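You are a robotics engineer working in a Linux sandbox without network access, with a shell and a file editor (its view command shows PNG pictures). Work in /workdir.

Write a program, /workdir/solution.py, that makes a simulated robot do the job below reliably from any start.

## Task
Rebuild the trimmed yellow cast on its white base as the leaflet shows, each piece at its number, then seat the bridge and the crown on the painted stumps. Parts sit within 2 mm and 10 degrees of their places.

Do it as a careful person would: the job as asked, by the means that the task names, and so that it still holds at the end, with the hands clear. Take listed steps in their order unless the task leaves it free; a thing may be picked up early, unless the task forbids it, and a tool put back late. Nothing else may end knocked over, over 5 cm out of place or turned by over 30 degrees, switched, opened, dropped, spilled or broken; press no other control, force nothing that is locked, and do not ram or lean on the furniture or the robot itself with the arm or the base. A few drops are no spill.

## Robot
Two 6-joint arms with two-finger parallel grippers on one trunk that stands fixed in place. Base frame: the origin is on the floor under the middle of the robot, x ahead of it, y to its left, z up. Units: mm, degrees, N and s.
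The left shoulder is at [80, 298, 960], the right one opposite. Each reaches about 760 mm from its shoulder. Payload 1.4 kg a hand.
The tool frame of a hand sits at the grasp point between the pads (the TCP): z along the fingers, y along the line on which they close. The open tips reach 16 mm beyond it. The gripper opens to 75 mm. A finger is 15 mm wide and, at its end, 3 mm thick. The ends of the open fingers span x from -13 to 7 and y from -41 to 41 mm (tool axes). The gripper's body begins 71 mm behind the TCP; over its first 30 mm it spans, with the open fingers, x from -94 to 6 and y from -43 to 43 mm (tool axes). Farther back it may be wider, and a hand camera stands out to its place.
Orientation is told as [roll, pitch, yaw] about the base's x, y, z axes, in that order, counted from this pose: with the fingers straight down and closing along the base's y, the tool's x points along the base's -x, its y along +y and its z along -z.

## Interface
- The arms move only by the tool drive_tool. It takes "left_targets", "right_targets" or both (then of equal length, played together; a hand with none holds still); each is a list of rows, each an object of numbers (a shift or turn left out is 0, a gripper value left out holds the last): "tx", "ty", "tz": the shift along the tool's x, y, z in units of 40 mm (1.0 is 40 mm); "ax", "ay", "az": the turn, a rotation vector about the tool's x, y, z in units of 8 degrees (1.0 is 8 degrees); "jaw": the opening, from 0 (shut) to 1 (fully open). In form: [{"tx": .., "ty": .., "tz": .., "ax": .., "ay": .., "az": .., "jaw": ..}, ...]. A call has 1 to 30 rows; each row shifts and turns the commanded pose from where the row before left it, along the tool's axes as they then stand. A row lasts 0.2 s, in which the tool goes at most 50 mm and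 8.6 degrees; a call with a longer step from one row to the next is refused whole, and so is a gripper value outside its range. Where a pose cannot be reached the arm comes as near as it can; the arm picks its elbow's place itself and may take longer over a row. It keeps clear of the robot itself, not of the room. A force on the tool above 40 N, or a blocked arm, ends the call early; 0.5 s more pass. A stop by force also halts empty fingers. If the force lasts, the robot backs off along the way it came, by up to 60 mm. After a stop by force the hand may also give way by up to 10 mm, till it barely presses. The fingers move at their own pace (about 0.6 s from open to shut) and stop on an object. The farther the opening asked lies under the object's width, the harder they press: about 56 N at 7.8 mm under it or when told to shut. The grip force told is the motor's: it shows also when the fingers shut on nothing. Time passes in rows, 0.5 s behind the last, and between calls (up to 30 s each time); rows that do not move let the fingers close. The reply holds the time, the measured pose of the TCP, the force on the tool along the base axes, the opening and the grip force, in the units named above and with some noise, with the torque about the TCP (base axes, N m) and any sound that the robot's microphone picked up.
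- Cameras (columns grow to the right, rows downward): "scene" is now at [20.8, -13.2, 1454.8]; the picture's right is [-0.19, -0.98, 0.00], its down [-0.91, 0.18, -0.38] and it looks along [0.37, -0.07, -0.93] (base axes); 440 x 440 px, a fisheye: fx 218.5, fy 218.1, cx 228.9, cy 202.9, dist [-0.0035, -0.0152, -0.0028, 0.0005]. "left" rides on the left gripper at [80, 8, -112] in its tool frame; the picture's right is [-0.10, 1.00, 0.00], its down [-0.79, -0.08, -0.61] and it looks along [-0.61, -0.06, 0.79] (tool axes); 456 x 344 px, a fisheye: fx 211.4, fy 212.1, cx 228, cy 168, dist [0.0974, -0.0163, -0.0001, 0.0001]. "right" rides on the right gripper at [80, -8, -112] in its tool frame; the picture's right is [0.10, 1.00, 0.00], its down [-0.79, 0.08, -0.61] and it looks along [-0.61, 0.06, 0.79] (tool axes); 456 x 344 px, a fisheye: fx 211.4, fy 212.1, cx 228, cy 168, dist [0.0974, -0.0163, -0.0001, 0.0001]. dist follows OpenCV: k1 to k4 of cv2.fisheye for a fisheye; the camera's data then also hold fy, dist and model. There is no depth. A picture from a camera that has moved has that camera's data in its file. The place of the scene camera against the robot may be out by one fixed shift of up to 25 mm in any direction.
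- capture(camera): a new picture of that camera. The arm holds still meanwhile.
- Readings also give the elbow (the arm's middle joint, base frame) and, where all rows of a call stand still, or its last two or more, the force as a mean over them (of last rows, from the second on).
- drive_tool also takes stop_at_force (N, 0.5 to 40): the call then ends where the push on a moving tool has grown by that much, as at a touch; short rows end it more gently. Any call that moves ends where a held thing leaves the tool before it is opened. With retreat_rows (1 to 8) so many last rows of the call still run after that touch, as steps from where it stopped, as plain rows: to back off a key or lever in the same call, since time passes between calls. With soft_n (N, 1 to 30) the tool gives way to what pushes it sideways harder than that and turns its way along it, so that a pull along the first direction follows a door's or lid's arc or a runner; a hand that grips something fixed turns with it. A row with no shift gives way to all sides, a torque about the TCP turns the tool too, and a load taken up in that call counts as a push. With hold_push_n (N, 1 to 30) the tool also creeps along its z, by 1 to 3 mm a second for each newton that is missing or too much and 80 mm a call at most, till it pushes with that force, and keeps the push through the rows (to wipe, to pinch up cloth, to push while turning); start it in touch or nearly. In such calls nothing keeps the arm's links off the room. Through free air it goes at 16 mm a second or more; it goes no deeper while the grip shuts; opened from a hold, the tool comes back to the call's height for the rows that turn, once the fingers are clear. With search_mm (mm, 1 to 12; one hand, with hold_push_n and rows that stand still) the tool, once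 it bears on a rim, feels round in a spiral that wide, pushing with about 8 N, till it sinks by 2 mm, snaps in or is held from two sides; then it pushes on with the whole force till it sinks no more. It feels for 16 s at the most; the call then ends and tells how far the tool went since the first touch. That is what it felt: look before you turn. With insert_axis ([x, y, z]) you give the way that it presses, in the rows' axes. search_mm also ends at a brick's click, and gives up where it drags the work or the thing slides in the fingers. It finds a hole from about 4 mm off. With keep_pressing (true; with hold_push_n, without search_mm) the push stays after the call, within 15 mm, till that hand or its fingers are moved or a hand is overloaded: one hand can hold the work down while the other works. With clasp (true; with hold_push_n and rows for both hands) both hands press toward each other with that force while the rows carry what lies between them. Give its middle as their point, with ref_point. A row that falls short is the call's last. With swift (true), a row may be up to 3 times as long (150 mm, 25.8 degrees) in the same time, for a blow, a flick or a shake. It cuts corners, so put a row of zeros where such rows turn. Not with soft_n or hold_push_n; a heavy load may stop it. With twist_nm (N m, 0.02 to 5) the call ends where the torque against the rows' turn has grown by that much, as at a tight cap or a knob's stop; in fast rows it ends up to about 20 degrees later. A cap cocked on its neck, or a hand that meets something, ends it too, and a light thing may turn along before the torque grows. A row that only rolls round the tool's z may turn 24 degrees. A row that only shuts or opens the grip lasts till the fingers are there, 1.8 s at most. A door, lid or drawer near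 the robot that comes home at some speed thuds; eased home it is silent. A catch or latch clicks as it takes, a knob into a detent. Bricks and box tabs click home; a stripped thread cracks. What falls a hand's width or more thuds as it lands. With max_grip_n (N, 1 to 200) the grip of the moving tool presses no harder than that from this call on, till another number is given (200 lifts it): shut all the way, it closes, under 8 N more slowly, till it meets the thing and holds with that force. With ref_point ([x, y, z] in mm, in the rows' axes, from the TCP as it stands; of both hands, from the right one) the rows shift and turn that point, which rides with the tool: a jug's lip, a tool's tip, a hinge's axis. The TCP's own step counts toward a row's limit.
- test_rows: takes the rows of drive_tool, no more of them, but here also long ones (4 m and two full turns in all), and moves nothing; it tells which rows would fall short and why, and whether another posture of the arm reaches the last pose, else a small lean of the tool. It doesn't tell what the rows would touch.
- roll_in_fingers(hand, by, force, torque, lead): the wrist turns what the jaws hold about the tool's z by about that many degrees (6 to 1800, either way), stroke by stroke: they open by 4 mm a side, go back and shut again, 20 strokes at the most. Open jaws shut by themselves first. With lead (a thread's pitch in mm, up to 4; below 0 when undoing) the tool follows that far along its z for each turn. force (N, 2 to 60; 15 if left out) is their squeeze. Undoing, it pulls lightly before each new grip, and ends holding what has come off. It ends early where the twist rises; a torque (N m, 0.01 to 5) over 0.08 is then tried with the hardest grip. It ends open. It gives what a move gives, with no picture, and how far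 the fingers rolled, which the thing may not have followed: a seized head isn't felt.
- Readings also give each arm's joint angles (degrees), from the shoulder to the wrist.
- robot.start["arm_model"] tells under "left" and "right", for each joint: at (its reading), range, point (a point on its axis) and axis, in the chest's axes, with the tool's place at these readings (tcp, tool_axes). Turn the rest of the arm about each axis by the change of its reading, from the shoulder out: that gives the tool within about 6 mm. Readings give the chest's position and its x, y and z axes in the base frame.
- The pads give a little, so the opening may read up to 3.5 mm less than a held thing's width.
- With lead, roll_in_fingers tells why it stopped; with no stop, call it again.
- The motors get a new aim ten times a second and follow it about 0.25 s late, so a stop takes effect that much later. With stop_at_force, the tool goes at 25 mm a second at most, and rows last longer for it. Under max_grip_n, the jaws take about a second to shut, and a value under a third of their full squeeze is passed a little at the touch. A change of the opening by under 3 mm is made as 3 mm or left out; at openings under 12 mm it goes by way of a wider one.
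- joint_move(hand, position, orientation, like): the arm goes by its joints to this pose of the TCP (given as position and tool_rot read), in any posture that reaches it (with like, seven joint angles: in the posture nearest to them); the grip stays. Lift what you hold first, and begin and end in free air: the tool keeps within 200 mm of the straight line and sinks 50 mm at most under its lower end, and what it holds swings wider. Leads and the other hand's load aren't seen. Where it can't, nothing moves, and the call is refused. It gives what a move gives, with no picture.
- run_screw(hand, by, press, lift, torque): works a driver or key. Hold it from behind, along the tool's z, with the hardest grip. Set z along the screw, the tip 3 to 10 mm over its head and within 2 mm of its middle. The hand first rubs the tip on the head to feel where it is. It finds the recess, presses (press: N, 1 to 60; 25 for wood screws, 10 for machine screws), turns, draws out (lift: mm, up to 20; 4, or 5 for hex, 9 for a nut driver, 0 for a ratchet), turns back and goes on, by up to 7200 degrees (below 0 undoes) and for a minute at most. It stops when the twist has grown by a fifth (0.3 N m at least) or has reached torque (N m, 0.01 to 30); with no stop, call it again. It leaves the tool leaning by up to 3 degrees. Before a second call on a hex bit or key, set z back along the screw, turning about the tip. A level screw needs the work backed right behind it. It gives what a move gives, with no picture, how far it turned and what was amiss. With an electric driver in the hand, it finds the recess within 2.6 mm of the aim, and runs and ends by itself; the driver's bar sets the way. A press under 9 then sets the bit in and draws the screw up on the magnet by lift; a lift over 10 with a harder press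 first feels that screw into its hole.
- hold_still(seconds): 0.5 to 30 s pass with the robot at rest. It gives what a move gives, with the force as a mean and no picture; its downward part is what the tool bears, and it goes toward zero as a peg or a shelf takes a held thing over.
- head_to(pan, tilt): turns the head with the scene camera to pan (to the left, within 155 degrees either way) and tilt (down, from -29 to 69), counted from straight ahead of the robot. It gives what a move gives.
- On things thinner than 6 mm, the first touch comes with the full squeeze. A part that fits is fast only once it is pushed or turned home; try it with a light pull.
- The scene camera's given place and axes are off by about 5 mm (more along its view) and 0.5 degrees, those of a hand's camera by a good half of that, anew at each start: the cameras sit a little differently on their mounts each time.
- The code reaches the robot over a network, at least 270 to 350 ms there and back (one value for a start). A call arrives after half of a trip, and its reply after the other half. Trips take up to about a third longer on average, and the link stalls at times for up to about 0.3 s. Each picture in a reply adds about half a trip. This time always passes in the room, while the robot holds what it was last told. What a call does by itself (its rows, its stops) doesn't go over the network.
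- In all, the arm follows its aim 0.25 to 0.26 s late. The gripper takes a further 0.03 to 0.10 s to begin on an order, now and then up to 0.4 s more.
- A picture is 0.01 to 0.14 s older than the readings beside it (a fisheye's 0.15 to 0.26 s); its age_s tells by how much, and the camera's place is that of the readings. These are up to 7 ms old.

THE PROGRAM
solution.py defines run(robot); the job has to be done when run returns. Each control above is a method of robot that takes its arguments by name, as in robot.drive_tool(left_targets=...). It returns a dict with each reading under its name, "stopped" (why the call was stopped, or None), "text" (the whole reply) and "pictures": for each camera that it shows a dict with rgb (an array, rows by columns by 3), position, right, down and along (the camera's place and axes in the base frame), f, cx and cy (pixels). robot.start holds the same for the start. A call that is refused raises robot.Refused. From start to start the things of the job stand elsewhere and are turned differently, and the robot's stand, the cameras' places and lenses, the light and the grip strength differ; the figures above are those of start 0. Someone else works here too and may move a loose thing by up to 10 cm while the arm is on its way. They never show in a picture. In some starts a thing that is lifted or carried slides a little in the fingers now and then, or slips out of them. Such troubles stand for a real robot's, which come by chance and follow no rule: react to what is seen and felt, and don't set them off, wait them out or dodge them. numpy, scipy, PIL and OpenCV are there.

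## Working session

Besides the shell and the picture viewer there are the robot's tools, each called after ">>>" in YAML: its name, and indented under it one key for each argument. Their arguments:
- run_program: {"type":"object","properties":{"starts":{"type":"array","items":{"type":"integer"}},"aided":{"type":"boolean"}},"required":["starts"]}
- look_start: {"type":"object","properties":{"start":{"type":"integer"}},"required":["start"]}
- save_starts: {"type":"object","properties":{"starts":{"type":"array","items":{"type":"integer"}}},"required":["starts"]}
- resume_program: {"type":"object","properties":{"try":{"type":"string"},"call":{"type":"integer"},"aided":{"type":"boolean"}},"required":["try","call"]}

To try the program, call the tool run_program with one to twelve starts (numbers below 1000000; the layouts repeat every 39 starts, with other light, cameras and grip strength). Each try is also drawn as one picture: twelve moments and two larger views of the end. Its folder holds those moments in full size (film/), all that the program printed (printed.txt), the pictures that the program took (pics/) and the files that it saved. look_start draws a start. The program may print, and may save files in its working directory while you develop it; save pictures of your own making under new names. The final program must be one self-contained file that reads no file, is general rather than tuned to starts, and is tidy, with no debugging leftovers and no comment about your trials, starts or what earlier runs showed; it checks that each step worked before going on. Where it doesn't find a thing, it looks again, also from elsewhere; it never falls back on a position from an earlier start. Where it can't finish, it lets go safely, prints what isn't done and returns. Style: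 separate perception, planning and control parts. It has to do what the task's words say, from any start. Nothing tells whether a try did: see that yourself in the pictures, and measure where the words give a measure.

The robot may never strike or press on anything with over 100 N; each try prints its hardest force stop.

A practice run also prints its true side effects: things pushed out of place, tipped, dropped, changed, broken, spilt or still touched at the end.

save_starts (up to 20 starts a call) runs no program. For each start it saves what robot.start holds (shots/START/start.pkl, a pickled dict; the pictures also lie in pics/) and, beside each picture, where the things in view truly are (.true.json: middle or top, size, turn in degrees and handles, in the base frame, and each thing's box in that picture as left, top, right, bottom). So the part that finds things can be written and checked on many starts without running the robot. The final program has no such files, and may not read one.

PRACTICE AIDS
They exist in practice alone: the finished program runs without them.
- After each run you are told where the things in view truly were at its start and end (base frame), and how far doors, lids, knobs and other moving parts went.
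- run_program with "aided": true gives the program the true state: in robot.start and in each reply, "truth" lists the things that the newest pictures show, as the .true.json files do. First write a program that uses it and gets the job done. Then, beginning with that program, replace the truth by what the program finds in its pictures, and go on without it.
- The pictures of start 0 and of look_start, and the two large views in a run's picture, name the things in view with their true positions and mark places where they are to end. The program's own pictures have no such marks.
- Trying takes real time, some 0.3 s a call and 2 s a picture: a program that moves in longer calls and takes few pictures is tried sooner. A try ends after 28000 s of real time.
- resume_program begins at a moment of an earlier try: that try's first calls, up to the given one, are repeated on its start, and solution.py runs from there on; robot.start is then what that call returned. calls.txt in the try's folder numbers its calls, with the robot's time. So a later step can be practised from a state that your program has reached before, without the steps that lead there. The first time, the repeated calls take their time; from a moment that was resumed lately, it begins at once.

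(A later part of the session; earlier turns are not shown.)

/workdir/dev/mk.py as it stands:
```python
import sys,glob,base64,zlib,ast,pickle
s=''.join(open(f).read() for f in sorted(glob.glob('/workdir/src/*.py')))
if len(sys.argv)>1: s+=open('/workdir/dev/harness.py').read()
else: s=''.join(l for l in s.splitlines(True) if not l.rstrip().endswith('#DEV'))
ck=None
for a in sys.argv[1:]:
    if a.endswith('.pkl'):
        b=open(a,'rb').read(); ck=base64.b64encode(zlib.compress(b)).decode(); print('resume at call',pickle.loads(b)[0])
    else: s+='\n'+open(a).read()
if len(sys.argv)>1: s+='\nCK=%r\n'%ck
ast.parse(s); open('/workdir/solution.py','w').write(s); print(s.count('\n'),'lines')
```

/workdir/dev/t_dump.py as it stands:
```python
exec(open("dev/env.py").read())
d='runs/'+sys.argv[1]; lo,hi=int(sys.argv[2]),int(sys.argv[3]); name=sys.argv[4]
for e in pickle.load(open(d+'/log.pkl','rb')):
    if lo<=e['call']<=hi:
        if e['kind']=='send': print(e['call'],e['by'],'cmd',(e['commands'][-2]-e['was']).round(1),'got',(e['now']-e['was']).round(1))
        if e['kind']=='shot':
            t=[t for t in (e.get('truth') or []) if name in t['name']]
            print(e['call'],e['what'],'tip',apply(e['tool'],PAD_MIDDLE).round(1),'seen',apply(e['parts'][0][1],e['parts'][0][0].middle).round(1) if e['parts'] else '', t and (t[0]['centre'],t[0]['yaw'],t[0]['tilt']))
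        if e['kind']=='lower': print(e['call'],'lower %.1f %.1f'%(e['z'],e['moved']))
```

>>> run_program:
  starts: [20,21,22,23,24,25,26,27,28]
  aided: true

```text
start 20: the program ran to its end; ended at 2357 s after 925 calls; force stops 0; side effects: none; picture: runs/048_start20/film.png
truly, at the start (base frame, mm): white cast base middle [389.0, 74.0, 767.0], turned 124.0 degrees; red die middle [532.0, 165.0, 754.0], turned 64.0 degrees; gap piece middle [427.0, 199.0, 751.0], turned -9.0 degrees; blue die middle [503.0, 140.0, 754.0], turned -61.0 degrees; short front piece middle [341.0, 195.0, 760.0], turned -43.0 degrees; long front piece middle [512.0, -141.0, 755.0], turned 104.0 degrees; green die middle [464.0, 158.0, 754.0], turned -116.0 degrees; molar piece middle [445.0, -97.0, 745.0], turned -59.0 degrees; porcelain bridge middle [392.0, 251.0, 766.0], turned -43.0 degrees; wooden die rack middle [340.0, 195.0, 753.0], turned -43.0 degrees; wooden die rack middle [508.0, 35.0, 753.0], turned -50.0 degrees; bur stand middle [568.0, -94.0, 751.0], turned -45.0 degrees
truly, at the end (base frame, mm): white cast base middle [389.0, 74.0, 767.0], turned 123.0 degrees; red die middle [392.0, 45.0, 798.0], turned 38.0 degrees; gap piece middle [400.0, 52.0, 795.0], turned 46.0 degrees; blue die middle [391.0, 79.0, 797.0], turned 57.0 degrees; short front piece middle [410.0, 75.0, 799.0], turned 88.0 degrees; long front piece middle [395.0, 94.0, 799.0], turned 166.0 degrees; green die middle [373.0, 93.0, 798.0], turned -160.0 degrees; molar piece middle [364.0, 89.0, 799.0], turned -152.0 degrees; porcelain bridge middle [392.0, 251.0, 766.0], turned -43.0 degrees; porcelain crown middle [537.0, 60.0, 766.0], turned -50.0 degrees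; wooden die rack middle [341.0, 195.0, 753.0], turned -43.0 degrees; wooden die rack middle [508.0, 35.0, 753.0], turned -50.0 degrees; bur stand middle [568.0, -94.0, 751.0], turned -45.0 degrees; blue drying rack middle [653.0, -9.0, 749.0], turned -45.0 degrees; cast leaflet middle [715.0, 196.0, 873.0], turned -49.0 degrees
Trouble: the left arm was stopped: stopped in row 2 (left hand): the held thing left the tool; the commanded pose is now the measured one
Trouble: the fingers do not hold the blue die as meant
Trouble: no grip takes the blue die to its seat
Trouble: no grip takes the blue die to its seat
Trouble: no grip takes the blue die to its seat
Trouble: no grip takes the blue die to its seat
Trouble: no grip takes the blue die to its seat
Trouble: the fingers do not get down beside the blue die
Trouble: the fingers do not hold the blue die as meant
Trouble: no grip takes the blue die to its seat
Trouble: no grip takes the blue die to its seat
Trouble: no grip takes the blue die to its seat
Trouble: no grip takes the blue die to its seat
    self.place(part)
    ~~~~~~~~~~^^^^^^
  File "solution.py", line 3031, in place
    self.persist(attempt, 14, "the %s is not seated" % part.name)
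    ~~~~~~~~~~~~^^^^^^^^^^^^^^^^^^^^^^^^^^^^^^^^^^^^^^^^^^^^^^^^^
  File "solution.py", line 2959, in persist
    raise Hopeless("%s (%s)" % (failure, trouble))
<run_path>.Hopeless: the blue die is not seated (no grip takes the blue die to its seat)

start 21: the program ran to its end; ended at 1331 s after 452 calls; force stops 0; side effects: none; picture: runs/048_start21/film.png
truly, at the start (base frame, mm): white cast base middle [472.0, -129.0, 767.0], turned 148.0 degrees; gap piece middle [529.0, -19.0, 751.0], turned 178.0 degrees; blue die middle [393.0, -301.0, 754.0], turned 80.0 degrees; short front piece middle [248.0, -94.0, 755.0], turned 64.0 degrees; long front piece middle [374.0, -175.0, 755.0], turned -15.0 degrees; green die middle [630.0, -289.0, 754.0], turned 34.0 degrees; molar piece middle [535.0, -244.0, 760.0], turned -49.0 degrees; porcelain bridge middle [436.0, -13.0, 766.0], turned -44.0 degrees; wooden die rack middle [384.0, -69.0, 753.0], turned -44.0 degrees; wooden die rack middle [535.0, -244.0, 753.0], turned -49.0 degrees; bur stand middle [603.0, -342.0, 751.0], turned -45.0 degrees; black sanding drum middle [669.0, -237.0, 767.0], turned -45.0 degrees; white felt wheel middle [707.0, -276.0, 763.0], turned -45.0 degrees
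truly, at the end (base frame, mm): white cast base middle [550.0, -117.0, 767.0], turned 146.0 degrees; red die middle [619.0, -103.0, 754.0], turned -175.0 degrees; gap piece middle [529.0, -19.0, 751.0], turned 178.0 degrees; green die middle [630.0, -289.0, 754.0], turned 34.0 degrees; molar piece middle [535.0, -244.0, 760.0], turned -49.0 degrees; porcelain crown middle [564.0, -219.0, 766.0], turned -49.0 degrees; cast leaflet middle [696.0, -3.0, 873.0], turned -46.0 degrees; blue polishing lens middle [650.0, -218.0, 764.0], turned -45.0 degrees; black sanding drum middle [669.0, -237.0, 767.0], turned -45.0 degrees; green polishing cone middle [688.0, -256.0, 770.0], turned -45.0 degrees; wooden die rack middle [535.0, -244.0, 753.0], turned -49.0 degrees; blue drying rack middle [688.0, -257.0, 749.0], turned -45.0 degrees; white felt wheel middle [707.0, -276.0, 763.0], turned -45.0 degrees; pink grinding stone middle [726.0, -295.0, 766.0], turned -45.0 degrees; wooden die rack middle [384.0, -69.0, 753.0], turned -44.0 degrees; bur stand middle [603.0, -342.0, 751.0], turned -45.0 degrees
Trouble: the left camera does not see the base well
Trouble: the red die is not where it was
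Trouble: the red die is not where it was
Trouble: the red die is not where it was
Trouble: the red die is not where it was
Trouble: the red die is not where it was
Trouble: the red die is not where it was
Trouble: the red die is not where it was
Trouble: the red die is not where it was
Trouble: the red die is not where it was
Trouble: the red die is not where it was
Trouble: the red die is not where it was
Trouble: the red die is not where it was
Trouble: the red die is not where it was
ssemble
    self.place(part)
    ~~~~~~~~~~^^^^^^
  File "solution.py", line 3031, in place
    self.persist(attempt, 14, "the %s is not seated" % part.name)
    ~~~~~~~~~~~~^^^^^^^^^^^^^^^^^^^^^^^^^^^^^^^^^^^^^^^^^^^^^^^^^
  File "solution.py", line 2959, in persist
    raise Hopeless("%s (%s)" % (failure, trouble))
<run_path>.Hopeless: the red die is not seated (the red die is not where it was)

start 22: the program ran to its end; ended at 1575 s after 712 calls; force stops 0; side effects: none; picture: runs/048_start22/film.png
truly, at the start (base frame, mm): white cast base middle [496.0, -93.0, 767.0], turned -83.0 degrees; red die middle [414.0, -122.0, 754.0], turned -177.0 degrees; gap piece middle [385.0, -39.0, 751.0], turned -123.0 degrees; short front piece middle [422.0, 98.0, 755.0], turned -180.0 degrees; long front piece middle [418.0, -189.0, 760.0], turned -90.0 degrees; green die middle [388.0, -86.0, 754.0], turned 158.0 degrees; molar piece middle [366.0, -253.0, 745.0], turned 99.0 degrees; porcelain bridge middle [532.0, 51.0, 766.0], turned -90.0 degrees; wooden die rack middle [455.0, -190.0, 753.0], turned -90.0 degrees; bur stand middle [435.0, -318.0, 751.0], turned -90.0 degrees; wooden die rack middle [455.0, 50.0, 753.0], turned -90.0 degrees; white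 felt wheel middle [555.0, -345.0, 763.0], turned -90.0 degrees; blue drying rack middle [555.0, -318.0, 749.0], turned -90.0 degrees
truly, at the end (base frame, mm): white cast base middle [496.0, -93.0, 767.0], turned -83.0 degrees; blue die middle [487.0, -72.0, 798.0], turned -150.0 degrees; short front piece middle [476.0, -84.0, 799.0], turned -118.0 degrees; long front piece middle [482.0, -108.0, 799.0], turned -39.0 degrees; porcelain bridge middle [497.0, -69.0, 812.0], turned -158.0 degrees
Trouble: the gap piece is not where it was
Trouble: the right arm was stopped: stopped in row 9 (right hand): the held thing left the tool; the commanded pose is now the measured one
DONE

start 23: the program ran to its end; ended at 3206 s after 1469 calls; force stops 0; side effects: none; picture: runs/048_start23/film.png
truly, at the start (base frame, mm): white cast base middle [454.0, -116.0, 767.0], turned 148.0 degrees; red die middle [485.0, -313.0, 754.0], turned -153.0 degrees; blue die middle [344.0, -156.0, 754.0], turned -26.0 degrees; short front piece middle [481.0, 42.0, 755.0], turned -141.0 degrees; long front piece middle [536.0, -227.0, 760.0], turned -45.0 degrees; green die middle [573.0, -5.0, 754.0], turned -80.0 degrees; molar piece middle [429.0, -231.0, 745.0], turned -143.0 degrees; porcelain bridge middle [429.0, 10.0, 766.0], turned -44.0 degrees; wooden die rack middle [376.0, -46.0, 753.0], turned -44.0 degrees
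truly, at the end (base frame, mm): white cast base middle [454.0, -116.0, 767.0], turned 147.0 degrees; red die middle [468.0, -141.0, 798.0], turned 61.0 degrees; gap piece middle [473.0, -131.0, 795.0], turned 70.0 degrees; blue die middle [475.0, -123.0, 798.0], turned 80.0 degrees; short front piece middle [473.0, -106.0, 799.0], turned 111.0 degrees; long front piece middle [451.0, -96.0, 799.0], turned -169.0 degrees; green die middle [432.0, -105.0, 798.0], turned -136.0 degrees; molar piece middle [425.0, -113.0, 799.0], turned -128.0 degrees; porcelain bridge middle [471.0, -133.0, 812.0], turned 70.0 degrees; porcelain crown middle [366.0, -159.0, 744.0], turned 61.0 degrees; wooden die rack middle [565.0, -207.0, 753.0], turned -51.0 degrees; blue polishing lens middle [685.0, -183.0, 764.0], turned -45.0 degrees; black sanding drum middle [705.0, -202.0, 767.0], turned -45.0 degrees; bur stand middle [638.0, -306.0, 751.0], turned -45.0 degrees; green polishing cone middle [724.0, -221.0, 770.0], turned -45.0 degrees; blue drying rack middle [723.0, -221.0, 749.0], turned -45.0 degrees
Trouble: the molar piece is not where it was
Trouble: the crown does not go in
Trouble: the crown does not go in
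Trouble: the crown does not go in
Trouble: the crown does not go in
Trouble: the crown is not where it was
Trouble: the crown does not go in
Trouble: the crown does not go in
Trouble: the crown does not go in
Trouble: the crown is not where it was
Trouble: no grip takes the crown to its seat
Trouble: no grip takes the crown to its seat
Trouble: no grip takes the crown to its seat
Trouble: no grip takes the crown to its seat
emble
    self.place(part)
    ~~~~~~~~~~^^^^^^
  File "solution.py", line 3031, in place
    self.persist(attempt, 14, "the %s is not seated" % part.name)
    ~~~~~~~~~~~~^^^^^^^^^^^^^^^^^^^^^^^^^^^^^^^^^^^^^^^^^^^^^^^^^
  File "solution.py", line 2959, in persist
    raise Hopeless("%s (%s)" % (failure, trouble))
<run_path>.Hopeless: the crown is not seated (no grip takes the crown to its seat)

start 24: the program ran to its end; ended at 1196 s after 540 calls; force stops 0; side effects: none; picture: runs/048_start24/film.png
truly, at the start (base frame, mm): white cast base middle [426.0, -102.0, 767.0], turned -47.0 degrees; red die middle [389.0, -228.0, 754.0], turned -94.0 degrees; gap piece middle [408.0, 30.0, 751.0], turned 114.0 degrees; blue die middle [445.0, -5.0, 754.0], turned -150.0 degrees; short front piece middle [268.0, -28.0, 755.0], turned -145.0 degrees; long front piece middle [459.0, -234.0, 760.0], turned -42.0 degrees; green die middle [525.0, -71.0, 754.0], turned -103.0 degrees; molar piece middle [591.0, -236.0, 745.0], turned 126.0 degrees; porcelain bridge middle [380.0, -5.0, 766.0], turned -48.0 degrees; wooden die rack middle [324.0, -58.0, 753.0], turned -48.0 degrees; cast leaflet middle [625.0, 14.0, 873.0], turned -45.0 degrees; wooden die rack middle [484.0, -207.0, 753.0], turned -42.0 degrees
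truly, at the end (base frame, mm): white cast base middle [426.0, -102.0, 767.0], turned -47.0 degrees; red die middle [418.0, -74.0, 798.0], turned -132.0 degrees; long front piece middle [424.0, -122.0, 799.0], turned -2.0 degrees; molar piece middle [454.0, -112.0, 799.0], turned 42.0 degrees; porcelain crown middle [445.0, -117.0, 812.0], turned 28.0 degrees
DONE

start 25: the program ran to its end; ended at 1644 s after 733 calls; force stops 0; side effects: none; picture: runs/048_start25/film.png
truly, at the start (base frame, mm): white cast base middle [566.0, -90.0, 767.0], turned 87.0 degrees; red die middle [430.0, -141.0, 754.0], turned -136.0 degrees; gap piece middle [339.0, 65.0, 751.0], turned -44.0 degrees; blue die middle [598.0, 87.0, 754.0], turned 142.0 degrees; short front piece middle [363.0, 104.0, 755.0], turned -21.0 degrees; long front piece middle [341.0, -261.0, 755.0], turned -102.0 degrees; green die middle [388.0, -101.0, 754.0], turned 126.0 degrees; molar piece middle [435.0, -102.0, 745.0], turned -173.0 degrees; wooden die rack middle [455.0, 25.0, 753.0], turned -102.0 degrees; wooden die rack middle [460.0, -192.0, 753.0], turned -90.0 degrees; bur stand middle [435.0, -318.0, 751.0], turned -90.0 degrees; blue polishing lens middle [555.0, -264.0, 764.0], turned -90.0 degrees; black sanding drum middle [556.0, -291.0, 767.0], turned -90.0 degrees; green polishing cone middle [556.0, -318.0, 770.0], turned -90.0 degrees
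truly, at the end (base frame, mm): white cast base middle [566.0, -90.0, 767.0], turned 87.0 degrees; red die middle [552.0, -115.0, 798.0], turned 2.0 degrees; gap piece middle [562.0, -114.0, 795.0], turned 10.0 degrees; blue die middle [571.0, -111.0, 798.0], turned 20.0 degrees; short front piece middle [584.0, -102.0, 799.0], turned 51.0 degrees; long front piece middle [583.0, -78.0, 799.0], turned 131.0 degrees; green die middle [565.0, -66.0, 798.0], turned 164.0 degrees; molar piece middle [554.0, -63.0, 799.0], turned 172.0 degrees; porcelain bridge middle [560.0, -113.0, 812.0], turned 12.0 degrees; porcelain crown middle [565.0, -66.0, 812.0], turned 162.0 degrees
Trouble: the molar piece is not where it was
Trouble: the bridge is not where it was
DONE

start 26: the program ran to its end; ended at 1522 s after 684 calls; force stops 0; side effects: none; picture: runs/048_start26/film.png
truly, at the start (base frame, mm): white cast base middle [402.0, -120.0, 767.0], turned -44.0 degrees; red die middle [428.0, 29.0, 754.0], turned 127.0 degrees; gap piece middle [463.0, -51.0, 751.0], turned -30.0 degrees; blue die middle [346.0, -192.0, 754.0], turned 49.0 degrees; short front piece middle [323.0, -32.0, 760.0], turned -45.0 degrees; long front piece middle [483.0, -184.0, 760.0], turned -39.0 degrees; green die middle [289.0, 18.0, 754.0], turned -76.0 degrees; molar piece middle [462.0, -317.0, 745.0], turned 150.0 degrees; porcelain bridge middle [375.0, 23.0, 766.0], turned -45.0 degrees; wooden die rack middle [322.0, -32.0, 753.0], turned -45.0 degrees; wooden die rack middle [507.0, -156.0, 753.0], turned -39.0 degrees; cast leaflet middle [652.0, 38.0, 873.0], turned -45.0 degrees; bur stand middle [568.0, -306.0, 751.0], turned -45.0 degrees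; black sanding drum middle [634.0, -202.0, 767.0], turned -45.0 degrees; blue drying rack middle [653.0, -221.0, 749.0], turned -45.0 degrees; white felt wheel middle [672.0, -241.0, 763.0], turned -45.0 degrees
truly, at the end (base frame, mm): white cast base middle [401.0, -120.0, 767.0], turned -44.0 degrees; red die middle [392.0, -92.0, 798.0], turned -128.0 degrees; gap piece middle [386.0, -101.0, 795.0], turned -122.0 degrees; blue die middle [382.0, -109.0, 798.0], turned -110.0 degrees; short front piece middle [381.0, -125.0, 799.0], turned -78.0 degrees; long front piece middle [400.0, -140.0, 799.0], turned 2.0 degrees; green die middle [420.0, -134.0, 798.0], turned 33.0 degrees; molar piece middle [429.0, -128.0, 799.0], turned 42.0 degrees; porcelain bridge middle [387.0, -100.0, 812.0], turned -120.0 degrees; porcelain crown middle [420.0, -134.0, 812.0], turned 35.0 degrees
Trouble: the green die is not where it was
Trouble: the base is not where it was
Trouble: the base is not where it was
Trouble: the base is not to be seen
DONE

start 27: the program ran to its end; ended at 2231 s after 981 calls; force stops 0; side effects: none; picture: runs/048_start27/film.png
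truly, at the start (base frame, mm): white cast base middle [455.0, 148.0, 767.0], turned 125.0 degrees; red die middle [230.0, 108.0, 754.0], turned -133.0 degrees; gap piece middle [390.0, 204.0, 751.0], turned -41.0 degrees; blue die middle [277.0, 67.0, 754.0], turned 171.0 degrees; short front piece middle [323.0, 201.0, 760.0], turned -50.0 degrees; long front piece middle [382.0, -35.0, 755.0], turned -166.0 degrees; green die middle [419.0, 34.0, 754.0], turned 58.0 degrees; molar piece middle [371.0, 66.0, 745.0], turned -118.0 degrees; porcelain bridge middle [380.0, 251.0, 766.0], turned -50.0 degrees; wooden die rack middle [323.0, 200.0, 753.0], turned -50.0 degrees; cast leaflet middle [641.0, 248.0, 873.0], turned -50.0 degrees; wooden die rack middle [512.0, 36.0, 753.0], turned -42.0 degrees; blue polishing lens middle [615.0, 29.0, 764.0], turned -45.0 degrees; bur stand middle [568.0, -94.0, 751.0], turned -45.0 degrees; black sanding drum middle [634.0, 10.0, 767.0], turned -45.0 degrees
truly, at the end (base frame, mm): white cast base middle [455.0, 148.0, 767.0], turned 125.0 degrees; red die middle [459.0, 119.0, 798.0], turned 39.0 degrees; gap piece middle [466.0, 127.0, 795.0], turned 48.0 degrees; blue die middle [472.0, 134.0, 798.0], turned 57.0 degrees; short front piece middle [476.0, 149.0, 799.0], turned 90.0 degrees; long front piece middle [460.0, 168.0, 799.0], turned 168.0 degrees; green die middle [439.0, 166.0, 798.0], turned -159.0 degrees; molar piece middle [429.0, 162.0, 799.0], turned -150.0 degrees; porcelain bridge middle [464.0, 126.0, 812.0], turned 47.0 degrees; porcelain crown middle [439.0, 166.0, 812.0], turned -161.0 degrees
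Trouble: the red die is not where it was
Trouble: the red die is not where it was
Trouble: the red die is not where it was
Trouble: the fingers do not get to the gap piece
Trouble: the molar piece is not where it was
Trouble: the crown does not go in
Trouble: no grip takes the crown to its seat
Trouble: there is no place to put the crown down
Trouble: there is no place to put the crown down
Trouble: the crown does not go in
Trouble: the crown is not where it was
DONE

start 28: the program ran to its end; ended at 3080 s after 1311 calls; force stops 0; side effects: none; picture: runs/048_start28/film.png
truly, at the start (base frame, mm): white cast base middle [443.0, -58.0, 767.0], turned 35.0 degrees; red die middle [527.0, 117.0, 754.0], turned -113.0 degrees; gap piece middle [594.0, 50.0, 751.0], turned -125.0 degrees; blue die middle [400.0, -135.0, 754.0], turned -27.0 degrees; short front piece middle [393.0, 39.0, 760.0], turned -45.0 degrees; long front piece middle [487.0, -222.0, 755.0], turned -43.0 degrees; green die middle [390.0, 115.0, 754.0], turned 3.0 degrees; molar piece middle [567.0, 0.0, 745.0], turned -168.0 degrees; porcelain bridge middle [446.0, 94.0, 766.0], turned -45.0 degrees; wooden die rack middle [392.0, 39.0, 753.0], turned -45.0 degrees
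truly, at the end (base frame, mm): white cast base middle [443.0, -58.0, 767.0], turned 35.0 degrees; red die middle [414.0, -62.0, 798.0], turned -50.0 degrees; gap piece middle [422.0, -70.0, 795.0], turned -42.0 degrees; blue die middle [428.0, -75.0, 798.0], turned -32.0 degrees; short front piece middle [444.0, -80.0, 799.0], turned 0.0 degrees; long front piece middle [462.0, -64.0, 799.0], turned 83.0 degrees; green die middle [461.0, -42.0, 798.0], turned 112.0 degrees; molar piece middle [456.0, -33.0, 799.0], turned 123.0 degrees; porcelain bridge middle [421.0, -68.0, 812.0], turned -41.0 degrees; porcelain crown middle [460.0, -43.0, 812.0], turned 112.0 degrees
Trouble: the gap piece is not where it was
Trouble: the gap piece is not where it was
Trouble: the fingers do not hold the gap piece as meant
Trouble: the fingers do not hold the gap piece as meant
Trouble: the fingers do not hold the gap piece as meant
Trouble: the fingers do not hold the gap piece as meant
Trouble: the gap piece is not where it was
Trouble: the crown does not go in
Trouble: the crown is not where it was
Trouble: the crown is not where it was
DONE
```

```bash
cd /workdir; python dev/t_tr.py 048_start21 0 460 red | cut -c1-150 | head -40; ls runs/048_start21/pics | wc -l
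```

```text
36 TROUBLE the left camera does not see the base well
120     exam l0 [0. 0.] 1.18
140 CK 0
140 [] 9
146     true [ 619 -103  754] t0 y-175 | sight [ 624 -104  753] l0 0.45
146 TROUBLE the red die is not where it was
164     exam l0 [0. 0.] 1.15
170     true [ 619 -103  754] t0 y-175 | sight [ 622 -104  754] l0 0.28
170 TROUBLE the red die is not where it was
187     exam l0 [0. 0.] 1.11
193     true [ 619 -103  754] t0 y-175 | sight [ 622 -104  754] l0 0.49
193 TROUBLE the red die is not where it was
210     exam l0 [0. 0.] 1.11
216     true [ 619 -103  754] t0 y-175 | sight [ 623 -103  753] l0 0.42
216 TROUBLE the red die is not where it was
233     exam l0 [0. 0.] 1.12
239     true [ 619 -103  754] t0 y-175 | sight [ 623 -104  754] l0 -0.11
239 TROUBLE the red die is not where it was
257     exam l0 [0. 0.] 1.14
263     true [ 619 -103  754] t0 y-175 | sight [ 624 -104  754] l0 0.38
263 TROUBLE the red die is not where it was
280     exam l0 [0. 0.] 1.19
286     true [ 619 -103  754] t0 y-175 | sight [ 623 -104  754] l0 -0.12
286 TROUBLE the red die is not where it was
304     exam l0 [0. 0.] 1.15
310     true [ 619 -103  754] t0 y-175 | sight [ 621 -101  753] l0 -0.12
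310 TROUBLE the red die is not where it was
328     exam l0 [0. 0.] 1.16
334     true [ 619 -103  754] t0 y-175 | sight [ 621 -104  755] l0 0.35
334 TROUBLE the red die is not where it was
351     exam l0 [0. 0.] 1.14
357     true [ 619 -103  754] t0 y-175 | sight [ 622 -104  755] l0 0.18
357 TROUBLE the red die is not where it was
374     exam l0 [0. 0.] 1.13
380     true [ 619 -103  754] t0 y-175 | sight [ 624 -103  754] l0 0.24
380 TROUBLE the red die is not where it was
399     exam l0 [0. 0.] 1.14
405     true [ 619 -103  754] t0 y-175 | sight [ 623 -104  754] l0 0.27
405 TROUBLE the red die is not where it was
422     exam l0 [0. 0.] 1.14
336
```

```bash
cd /workdir && python dev/t_tr.py 048_start23 700 1470 crown | cut -c1-150 | head -90
```

```text
700     true [ 430 -106  818] t2 y-140 | held [ 432 -104  814] l0 1.33
718 TROUBLE the crown does not go in
718 out [-0.7 -1.2 6.6] [-0. 0.4 5.6] [-1.8 0.3 2.1] P[-2.5 0.4 1.4] P[-2.8 0.4 0.7] [-2. -0.4 0.9] [0.8 0.1 2.5] [-1.6 -0.1 1.3] [-3.
727 put 0 [0. 0.] 1 [2.4 1.2 0.7 0.1 -0.2 -0.3] 0.1
733     true [ 423 -215  744] t175 y-4 | sight [ 426 -213  735] l0 1.18
744     true [ 423 -215  744] t175 y-4 | sight [ 428 -214  739] l0 1.05
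755 pick crown right tilt -22 off 1.4 tries 0 [1.1 -0.3 0.7] w 10.3 9.2 9.2 F 33.9 sc 1.22 sank [-0.2 -0.1 -0.1]
793 TROUBLE the crown does not go in
793 out [0.8 -3.1 6.7] [1.1 -0. 6.5] [1.2 1.1 6.9] [2.8 -0.5 5.8] [3.7 -0. 6.5] [2.6 0.1 6.] [2.9 0.4 6.5] [0.7 0.2 7.] [3.1 0.6 6.5] 
802 put 0 [0. 0.] 1 [-0.8 -0.6 2.6 -0. 0.2 0.1] 0.2
808     true [ 439 -217  744] t172 y21 | sight [ 438 -216  743] l0 1.05
819     true [ 439 -217  744] t172 y21 | sight [ 440 -216  741] l0 1.03
828 pick crown right tilt -23 off 1.3 tries 0 [0.5 -1.1 0.6] w 10.3 9.2 9.2 F 33.8 sc 1.29 sank [0.1 -0.3 -0.1]
866 TROUBLE the crown does not go in
866 out [-0.7 -2.2 5.3] [1.1 0.1 5.8] [0.1 0.2 6.] [2. 0.3 5.8] [1.6 0.3 5.1] [-0.1 -0.3 5.5] [2.7 -0. 5.4] [0.8 -0.2 5.9] [1.1 -0.3 5
876 put 0 [0. 0.] 2 [0.8 0.5 2.3 -0. 0. 0.2] -0.7
882     true [ 439 -214  744] t175 y19 | sight [ 439 -214  743] l0 0.95
893     true [ 439 -214  744] t175 y19 | sight [ 440 -212  742] l0 1.05
910 pick crown right tilt -22 off 1.2 tries 2 [1.2 -0.9 -0.4] w 10.3 9.6 9.0 F 22.3 sc 1.11 sank [0.1 0.1 0.1]
950 TROUBLE the crown does not go in
950 out [0.7 -2.6 6.8] [2.4 0.9 6.5] [2.9 -0.9 6.1] [1.1 -0.3 6.6] [2.6 0.8 6.4] [2.8 1.4 6.5] [3.1 0.2 6.6] [2.8 -1.9 6.2] [2.5 -0.4 
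960 put 0 [0. 0.] 2 [-0.4 -0.8 3.4 0. 0.2 0.] 0.0
966     true [ 438 -216  744] t172 y0 | sight [ 438 -216  742] l0 0.91
977 TROUBLE the crown is not where it was
996     exam l124 [-0.3  0.8] 1.04
999     exam l0 [0. 0.] 1.06
1001     exam l0 [0. 0.] 1.01
1004     true [ 493 -167  744] t175 y8 | sight [ 493 -165  743] l0 1.37
1011 pick crown right tilt 7 off 0.8 tries 1 [0.3 0.1 0.8] w 9.7 9.0 8.8 F 23.7 sc 1.37 sank [0.6 0.1 0.7]
1022 put 0 [0. 0.] 2 [1.9 -0.2 0.3 0.1 0.2 -0.2] 0.7
1028     true [ 440 -215  744] t175 y20 | sight [ 442 -217  740] l0 1.31
1031     true [ 440 -215  744] t175 y20 | sight [ 444 -216  740] l0 1.03
1046 pick crown right tilt -22 off 1.2 tries 2 [0.2 1.3 0.2] w 10.3 10.0 9.6 F 23.1 sc 1.20 sank [0.4 0.1 0.2]
1049     true [ 440 -215  773] t168 y19 | held [ 441 -213  771] l0 0.86
1080 TROUBLE the crown does not go in
1080 out [1.7 -4.3 4.8] [-1. 2.5 4.6] [1.5 0.7 4.2] [1.4 -0.3 4.5] [0. 0.4 4.3] [0.6 0.1 4.5] [0.4 -0.2 4.7] [-0.8 -0.8 5.1] [1.7 0.2 4
1089 put 0 [0. 0.] 1 [-0.8 0.2 1.1 -0.1 0.3 0.] 0.6
1095     true [ 437 -216  744] t175 y5 | sight [ 443 -216  738] l0 1.09
1106     true [ 437 -216  744] t175 y5 | sight [ 440 -216  736] l0 1.32
1115 pick crown right tilt 7 off 0.8 tries 0 [-0.1 -0.7 0.7] w 10.3 9.6 8.8 F 30.1 sc 1.19 sank [-0.5 -0.1 0.4]
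1151 TROUBLE the crown does not go in
1151 out [1.2 -3.3 8.3] [-0. -0.6 5.9] [-0.1 0.9 5.9] [-0.1 0.1 5.5] [-0. 0.5 5.9] [2. 0.1 6.3] [0.1 0.5 5.9] [-0.3 -0. 5.7] [1.6 0.1 6
1160 put 0 [0. 0.] 1 [-1.3 0.7 0.7 -0. 0.1 0.1] 0.3
1166     true [ 437 -215  744] t175 y-20 | sight [ 439 -215  740] l0 1.19
1168 review bridg 1.3 0.98
1170 check [-0.4 -0. 0. -0.9] 1.23
1179     true [ 437 -215  744] t175 y-20 | sight [ 437 -216  744] l0 0.85
1196 pick crown right tilt -38 off 1.5 tries 3 [0.1 -1.7 0.6] w 11.0 11.0 10.6 F 23.6 sc 1.09 sank [-0.2 0. 0.1]
1234 TROUBLE the crown does not go in
1234 out [-0.1 0.8 6.2] [2.2 0.8 6.5] [-0.3 2.2 6.3] [1.6 0.9 5.9] [0.6 2.3 6.8] [1.9 1.5 6.] [1.3 1.7 6.2] [1.5 1.2 6.] [2.1 1.9 6.7] 
1243 put 0 [0. 0.] 1 [-0.7 0.4 2.2 -0.1 -0. 0.1] -0.3
1249     true [ 366 -159  744] t175 y61 | sight [ 366 -155  741] l0 1.13
1259     true [ 366 -159  744] t175 y61 | sight [ 367 -157  743] l0 0.39
1259 TROUBLE the crown is not where it was
1279     exam l0 [0. 0.] 0.85
1282     exam l0 [0. 0.] 0.85
1284     exam l177 [ 0. -0.] 0.84
1315     exam l0 [0. 0.] 1.07
1317     exam l179 [-0.  0.] 0.88
1354 survey anew
1417     exam l89 [-0.1  1. ] 1.08
1419     exam l84 [1.  0.1] 0.97
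1419 TROUBLE no grip takes the crown to its seat
1432 TROUBLE no grip takes the crown to its seat
1444 TROUBLE no grip takes the crown to its seat
1457 TROUBLE no grip takes the crown to its seat
1469 cpu 340 t None
```

```bash
cd /workdir && python dev/mk.py && grep -n "say(\|note(\|shot(\|checkpoint(\|budget(\|pickle\|#DEV" solution.py | cut -c1-160 | head; python dev/sv.py 048_start21 140 430 sight 10 70
```

```text
3051 lines
```

>>> run_program:
  starts: [63]

```text
start 63: the program ran to its end; ended at 1913 s after 816 calls; force stops 0; side effects: none; picture: runs/049_start63/film.png
truly, at the start (base frame, mm): white cast base middle [426.0, -102.0, 767.0], turned -47.0 degrees; red die middle [389.0, -228.0, 754.0], turned -94.0 degrees; gap piece middle [408.0, 30.0, 751.0], turned 114.0 degrees; blue die middle [445.0, -5.0, 754.0], turned -150.0 degrees; short front piece middle [268.0, -28.0, 755.0], turned -145.0 degrees; long front piece middle [459.0, -234.0, 760.0], turned -42.0 degrees; green die middle [525.0, -71.0, 754.0], turned -103.0 degrees; molar piece middle [591.0, -236.0, 745.0], turned 126.0 degrees; porcelain bridge middle [380.0, -5.0, 766.0], turned -48.0 degrees; wooden die rack middle [324.0, -58.0, 753.0], turned -48.0 degrees; wooden die rack middle [484.0, -207.0, 753.0], turned -42.0 degrees; cast leaflet middle [625.0, 14.0, 873.0], turned -45.0 degrees; bur stand middle [568.0, -306.0, 751.0], turned -45.0 degrees; black sanding drum middle [634.0, -202.0, 767.0], turned -45.0 degrees; blue drying rack middle [653.0, -221.0, 749.0], turned -45.0 degrees; white felt wheel middle [672.0, -241.0, 763.0], turned -45.0 degrees
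truly, at the end (base frame, mm): white cast base middle [426.0, -102.0, 767.0], turned -47.0 degrees; short front piece middle [405.0, -107.0, 799.0], turned -83.0 degrees; long front piece middle [424.0, -122.0, 799.0], turned -1.0 degrees; molar piece middle [454.0, -112.0, 799.0], turned 38.0 degrees; porcelain crown middle [445.0, -117.0, 812.0], turned 27.0 degrees
Trouble: the molar piece is not where it was
Trouble: the molar piece is not where it was
Trouble: the molar piece is not where it was
Trouble: the molar piece is not where it was
Trouble: the molar piece is not where it was
Trouble: the molar piece is not where it was
The cast is rebuilt, with the bridge and the crown on it.
```

View /workdir/dev/a.png

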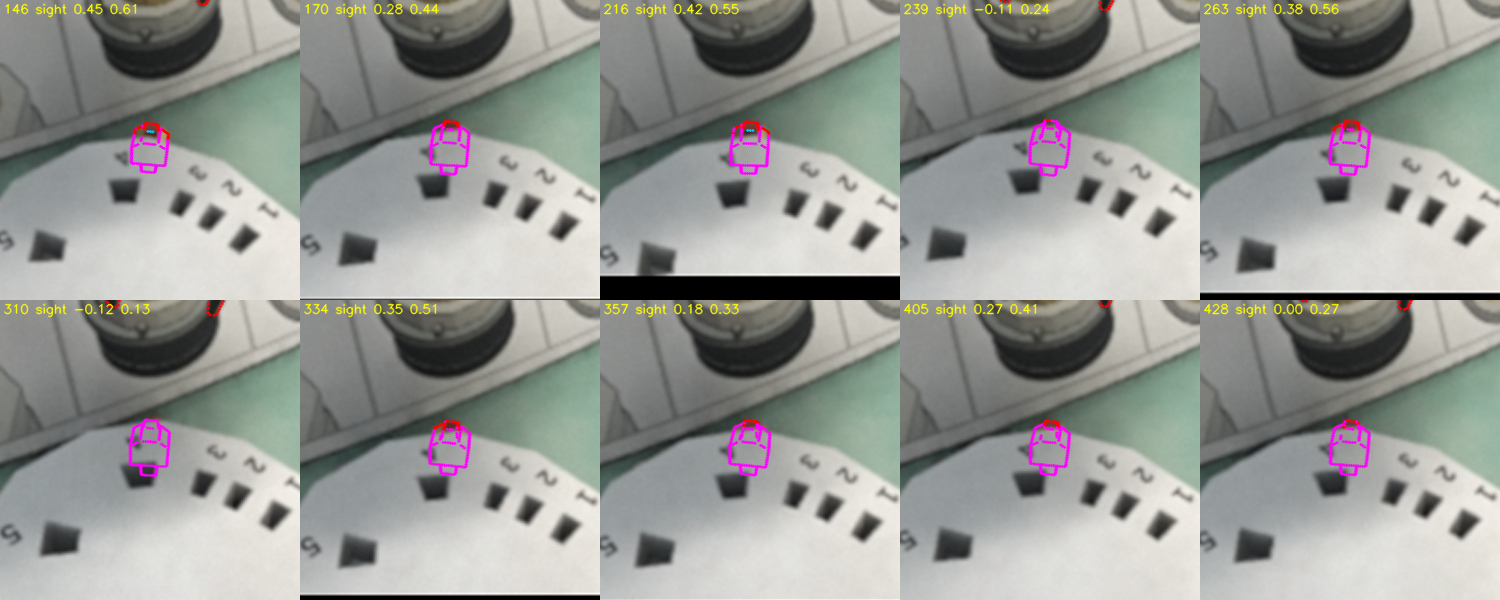

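```bash
cd /workdir; for s in 23 27 28; do echo == $s; grep -n "out \|CK 8\|pick crown" runs/048_start$s/say.txt | cut -d: -f2 | cut -c1-330 | head -5; done; python dev/t_dump.py 048_start23 660 735 crown | grep -v "cmd\|lower" | cut -c1-130 | head -34; python dev/sv.py 048_start23 668 735 - 20 36
```

```text
== 23
654 CK 8
671 pick crown right  tilt 7 off None tries 4 [-1.5 1.1 0.1] w 10.3 9.2 9.0 F 33.2 sc 1.34 sank [0.7 0.5 0.4]
718 out  [-0.7 -1.2 6.6] [-0. 0.4 5.6] [-1.8 0.3 2.1] P[-2.5 0.4 1.4] P[-2.8 0.4 0.7] [-2. -0.4 0.9] [0.8 0.1 2.5] [-1.6 -0.1 1.3] [-3.1 0.2 0.5] [-1.3 0.2 1.7] [-1.5 -0.2 1.1] [-1.9 -0.1 1.2] [-3.1 -0.9 1.2] [-1.4 -0.1 1.]
755 pick crown right  tilt -22 off 1.4 tries 0 [1.1 -0.3 0.7] w 10.3 9.2 9.2 F 33.9 sc 1.22 sank [-0.2 -0.1 -0.1]
793 out  [0.8 -3.1 6.7] [1.1 -0. 6.5] [1.2 1.1 6.9] [2.8 -0.5 5.8] [3.7 -0. 6.5] [2.6 0.1 6.] [2.9 0.4 6.5] [0.7 0.2 7.] [3.1 0.6 6.5] [1.7 -0.7 6.3] [3.6 0.7 6.5] [0.7 -0.2 6.2]
== 27
740 CK 8
755 pick crown left  tilt 7 off 3.0 tries 1 [0.7 -1. 0.3] w 9.7 9.1 8.6 F 21.8 sc 1.13 sank [0.1 -0.1 0.5]
793 pick crown left  tilt 0 off 3.6 tries 3 [0. -1.5 0.6] w 10.1 8.6 8.6 F 39.4 sc 1.13 sank [-0.1 0.1 -0.1]
828 out  [1.2 -2.2 9.3] [-0.4 -0. 9.4] [3.4 -0.8 9.4] [1.2 -0.3 7.4] [2.6 -0.2 8.7] [1. -0.8 7.1] [1.1 -0.6 7.1] [2.4 -0.7 7.7] [1.7 -0.4 8.5] [1. -0.1 7.1] [0.9 -0.9 7.] [1. -0. 7.8]
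866 out  [-0.6 -1.2 8.9] [3.5 0.7 1.6] [0.7 -0.8 1.4] [1.8 -1.1 1.8] [0.2 0.1 1.7] [0.8 0.1 1.2] [-0.1 0.1 1.4] [0.5 0.8 1.2] [1.2 0.5 1.5] [0.5 -0.2 1.1] [0.8 0.4 1.5] [1.5 -0.5 1.4]
== 28
953 CK 8
967 pick crown right  tilt 22 off None tries 2 [-0.1 -0.1 -0.2] w 10.2 9.4 9.0 F 20.6 sc 1.39 sank [0.5 0.3 0.8]
1011 out  [-0.2 -4.1 3.7] [-2.4 -0. -0.3] P[-2.4 0.1 -0.9] P[-2.7 0.2 -1.3] P[-2.4 -0. -1.4] [-2. 0. -1.] [-1.9 0.3 -1.] [-2. -0. -1.4] [-1.7 -0.3 -1.1] [-1.5 -0.1 -1.2] [-1.1 -0.3 -0.7] [-0.9 -0.1 -1.] [-1. 0.1 -1.] [-1. -0.9 -0.5] [-0.7 -0.6 -0.1]
1270 pick crown right  tilt 0 off 1.6 tries 2 [0. -0.6 0.1] w 10.1 9.4 9.0 F 21.3 sc 1.06 sank [-0.1 -0. 0.1]
661 sight tip [ 597.  -181.3  772.6] seen [ 598.  -183.6  767.6] ([596.0, -182.0, 766.0], -51.0, 0)
663 sight tip [ 595.4 -183.4  765.1] seen [ 599.4 -184.4  770. ] ([596.0, -182.0, 766.0], -51.0, 0)
665 sight tip [ 598.9 -183.5  771.7] seen [ 596.1 -181.6  760. ] ([596.0, -182.0, 766.0], -51.0, 0)
667 sight tip [ 596.7 -180.9  762.9] seen [ 597.2 -182.6  764.3] ([596.0, -182.0, 766.0], -51.0, 0)
669 sight tip [ 594.9 -183.   764.1] seen [ 595.9 -181.8  762.7] ([596.0, -182.0, 766.0], -51.0, 0)
674 held tip [ 594.7 -182.7  799.6] seen [ 595.5 -183.8  797.4] ([594.0, -184.0, 802.0], -49.0, 1)
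677 held tip [ 432.8 -103.1  834.5] seen [ 431.8 -104.2  832.4] ([430.0, -105.0, 836.0], -136.0, 1)
679 held tip [ 430.9 -102.3  830.3] seen [ 429.8 -102.6  828.2] ([428.0, -102.0, 832.0], -133.0, 1)
681 held tip [ 431.3 -104.6  827.8] seen [ 430.5 -105.1  825.7] ([429.0, -106.0, 829.0], -138.0, 1)
683 held tip [ 432.2 -101.4  832. ] seen [ 431.2 -102.5  829.9] ([429.0, -102.0, 834.0], -137.0, 1)
685 held tip [ 433.  -102.7  821.5] seen [ 431.9 -103.3  819.4] ([430.0, -103.0, 823.0], -135.0, 1)
687 held tip [ 431.4 -103.3  821.6] seen [ 430.6 -104.2  819.3] ([429.0, -105.0, 823.0], -139.0, 1)
689 held tip [ 433.1 -101.9  818.3] seen [ 432.3 -103.1  816. ] ([430.0, -104.0, 821.0], -138.0, 1)
691 held tip [ 433.5 -103.8  816.9] seen [ 432.9 -104.6  814.6] ([431.0, -106.0, 819.0], -137.0, 1)
693 held tip [ 434.7 -102.5  813.2] seen [ 434.5 -103.   810.9] ([432.0, -105.0, 815.0], -139.0, 2)
695 held tip [ 435.9 -101.8  812.2] seen [ 435.6 -102.4  810. ] ([432.0, -105.0, 815.0], -140.0, 2)
697 held tip [ 435.6 -101.5  811.3] seen [ 435.3 -102.3  808.9] ([432.0, -105.0, 815.0], -139.0, 2)
700 held tip [ 432.9 -103.6  816.3] seen [ 432.  -104.5  814.1] ([430.0, -106.0, 818.0], -140.0, 2)
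702 held tip [ 434.1 -103.   813.1] seen [ 433.3 -103.6  810.7] ([432.0, -105.0, 815.0], -138.0, 1)
704 held tip [ 433.5 -103.9  813.6] seen [ 432.7 -104.7  811.4] ([431.0, -106.0, 816.0], -137.0, 1)
706 held tip [ 435.4 -102.3  812.4] seen [ 434.5 -102.8  810. ] ([432.0, -105.0, 815.0], -138.0, 1)
708 held tip [ 435.9 -102.   812.3] seen [ 435.4 -102.6  810.1] ([433.0, -105.0, 815.0], -139.0, 1)
710 held tip [ 434.6 -102.8  812.8] seen [ 434.1 -103.5  810.7] ([432.0, -105.0, 815.0], -137.0, 1)
712 held tip [ 434.4 -102.4  812.4] seen [ 433.6 -103.   810. ] ([432.0, -105.0, 815.0], -138.0, 1)
714 held tip [ 434.6 -102.   812.8] seen [ 433.8 -102.7  810.5] ([432.0, -105.0, 815.0], -138.0, 1)
716 held tip [ 435.  -101.2  812.8] seen [ 434.3 -100.9  810.9] ([432.0, -104.0, 815.0], -140.0, 1)
718 held tip [ 434.  -102.4  812.7] seen [ 433.4 -103.3  810.3] ([432.0, -105.0, 815.0], -137.0, 1)
723 held tip [ 440.3 -216.3  775.4] seen [ 440.1 -216.3  773.5] ([438.0, -215.0, 778.0], -179.0, 1)
733 sight tip [ 441.9 -215.   765.4] seen [ 426.5 -213.1  735.6] ([423.0, -215.0, 744.0], -4.0, 175)
```

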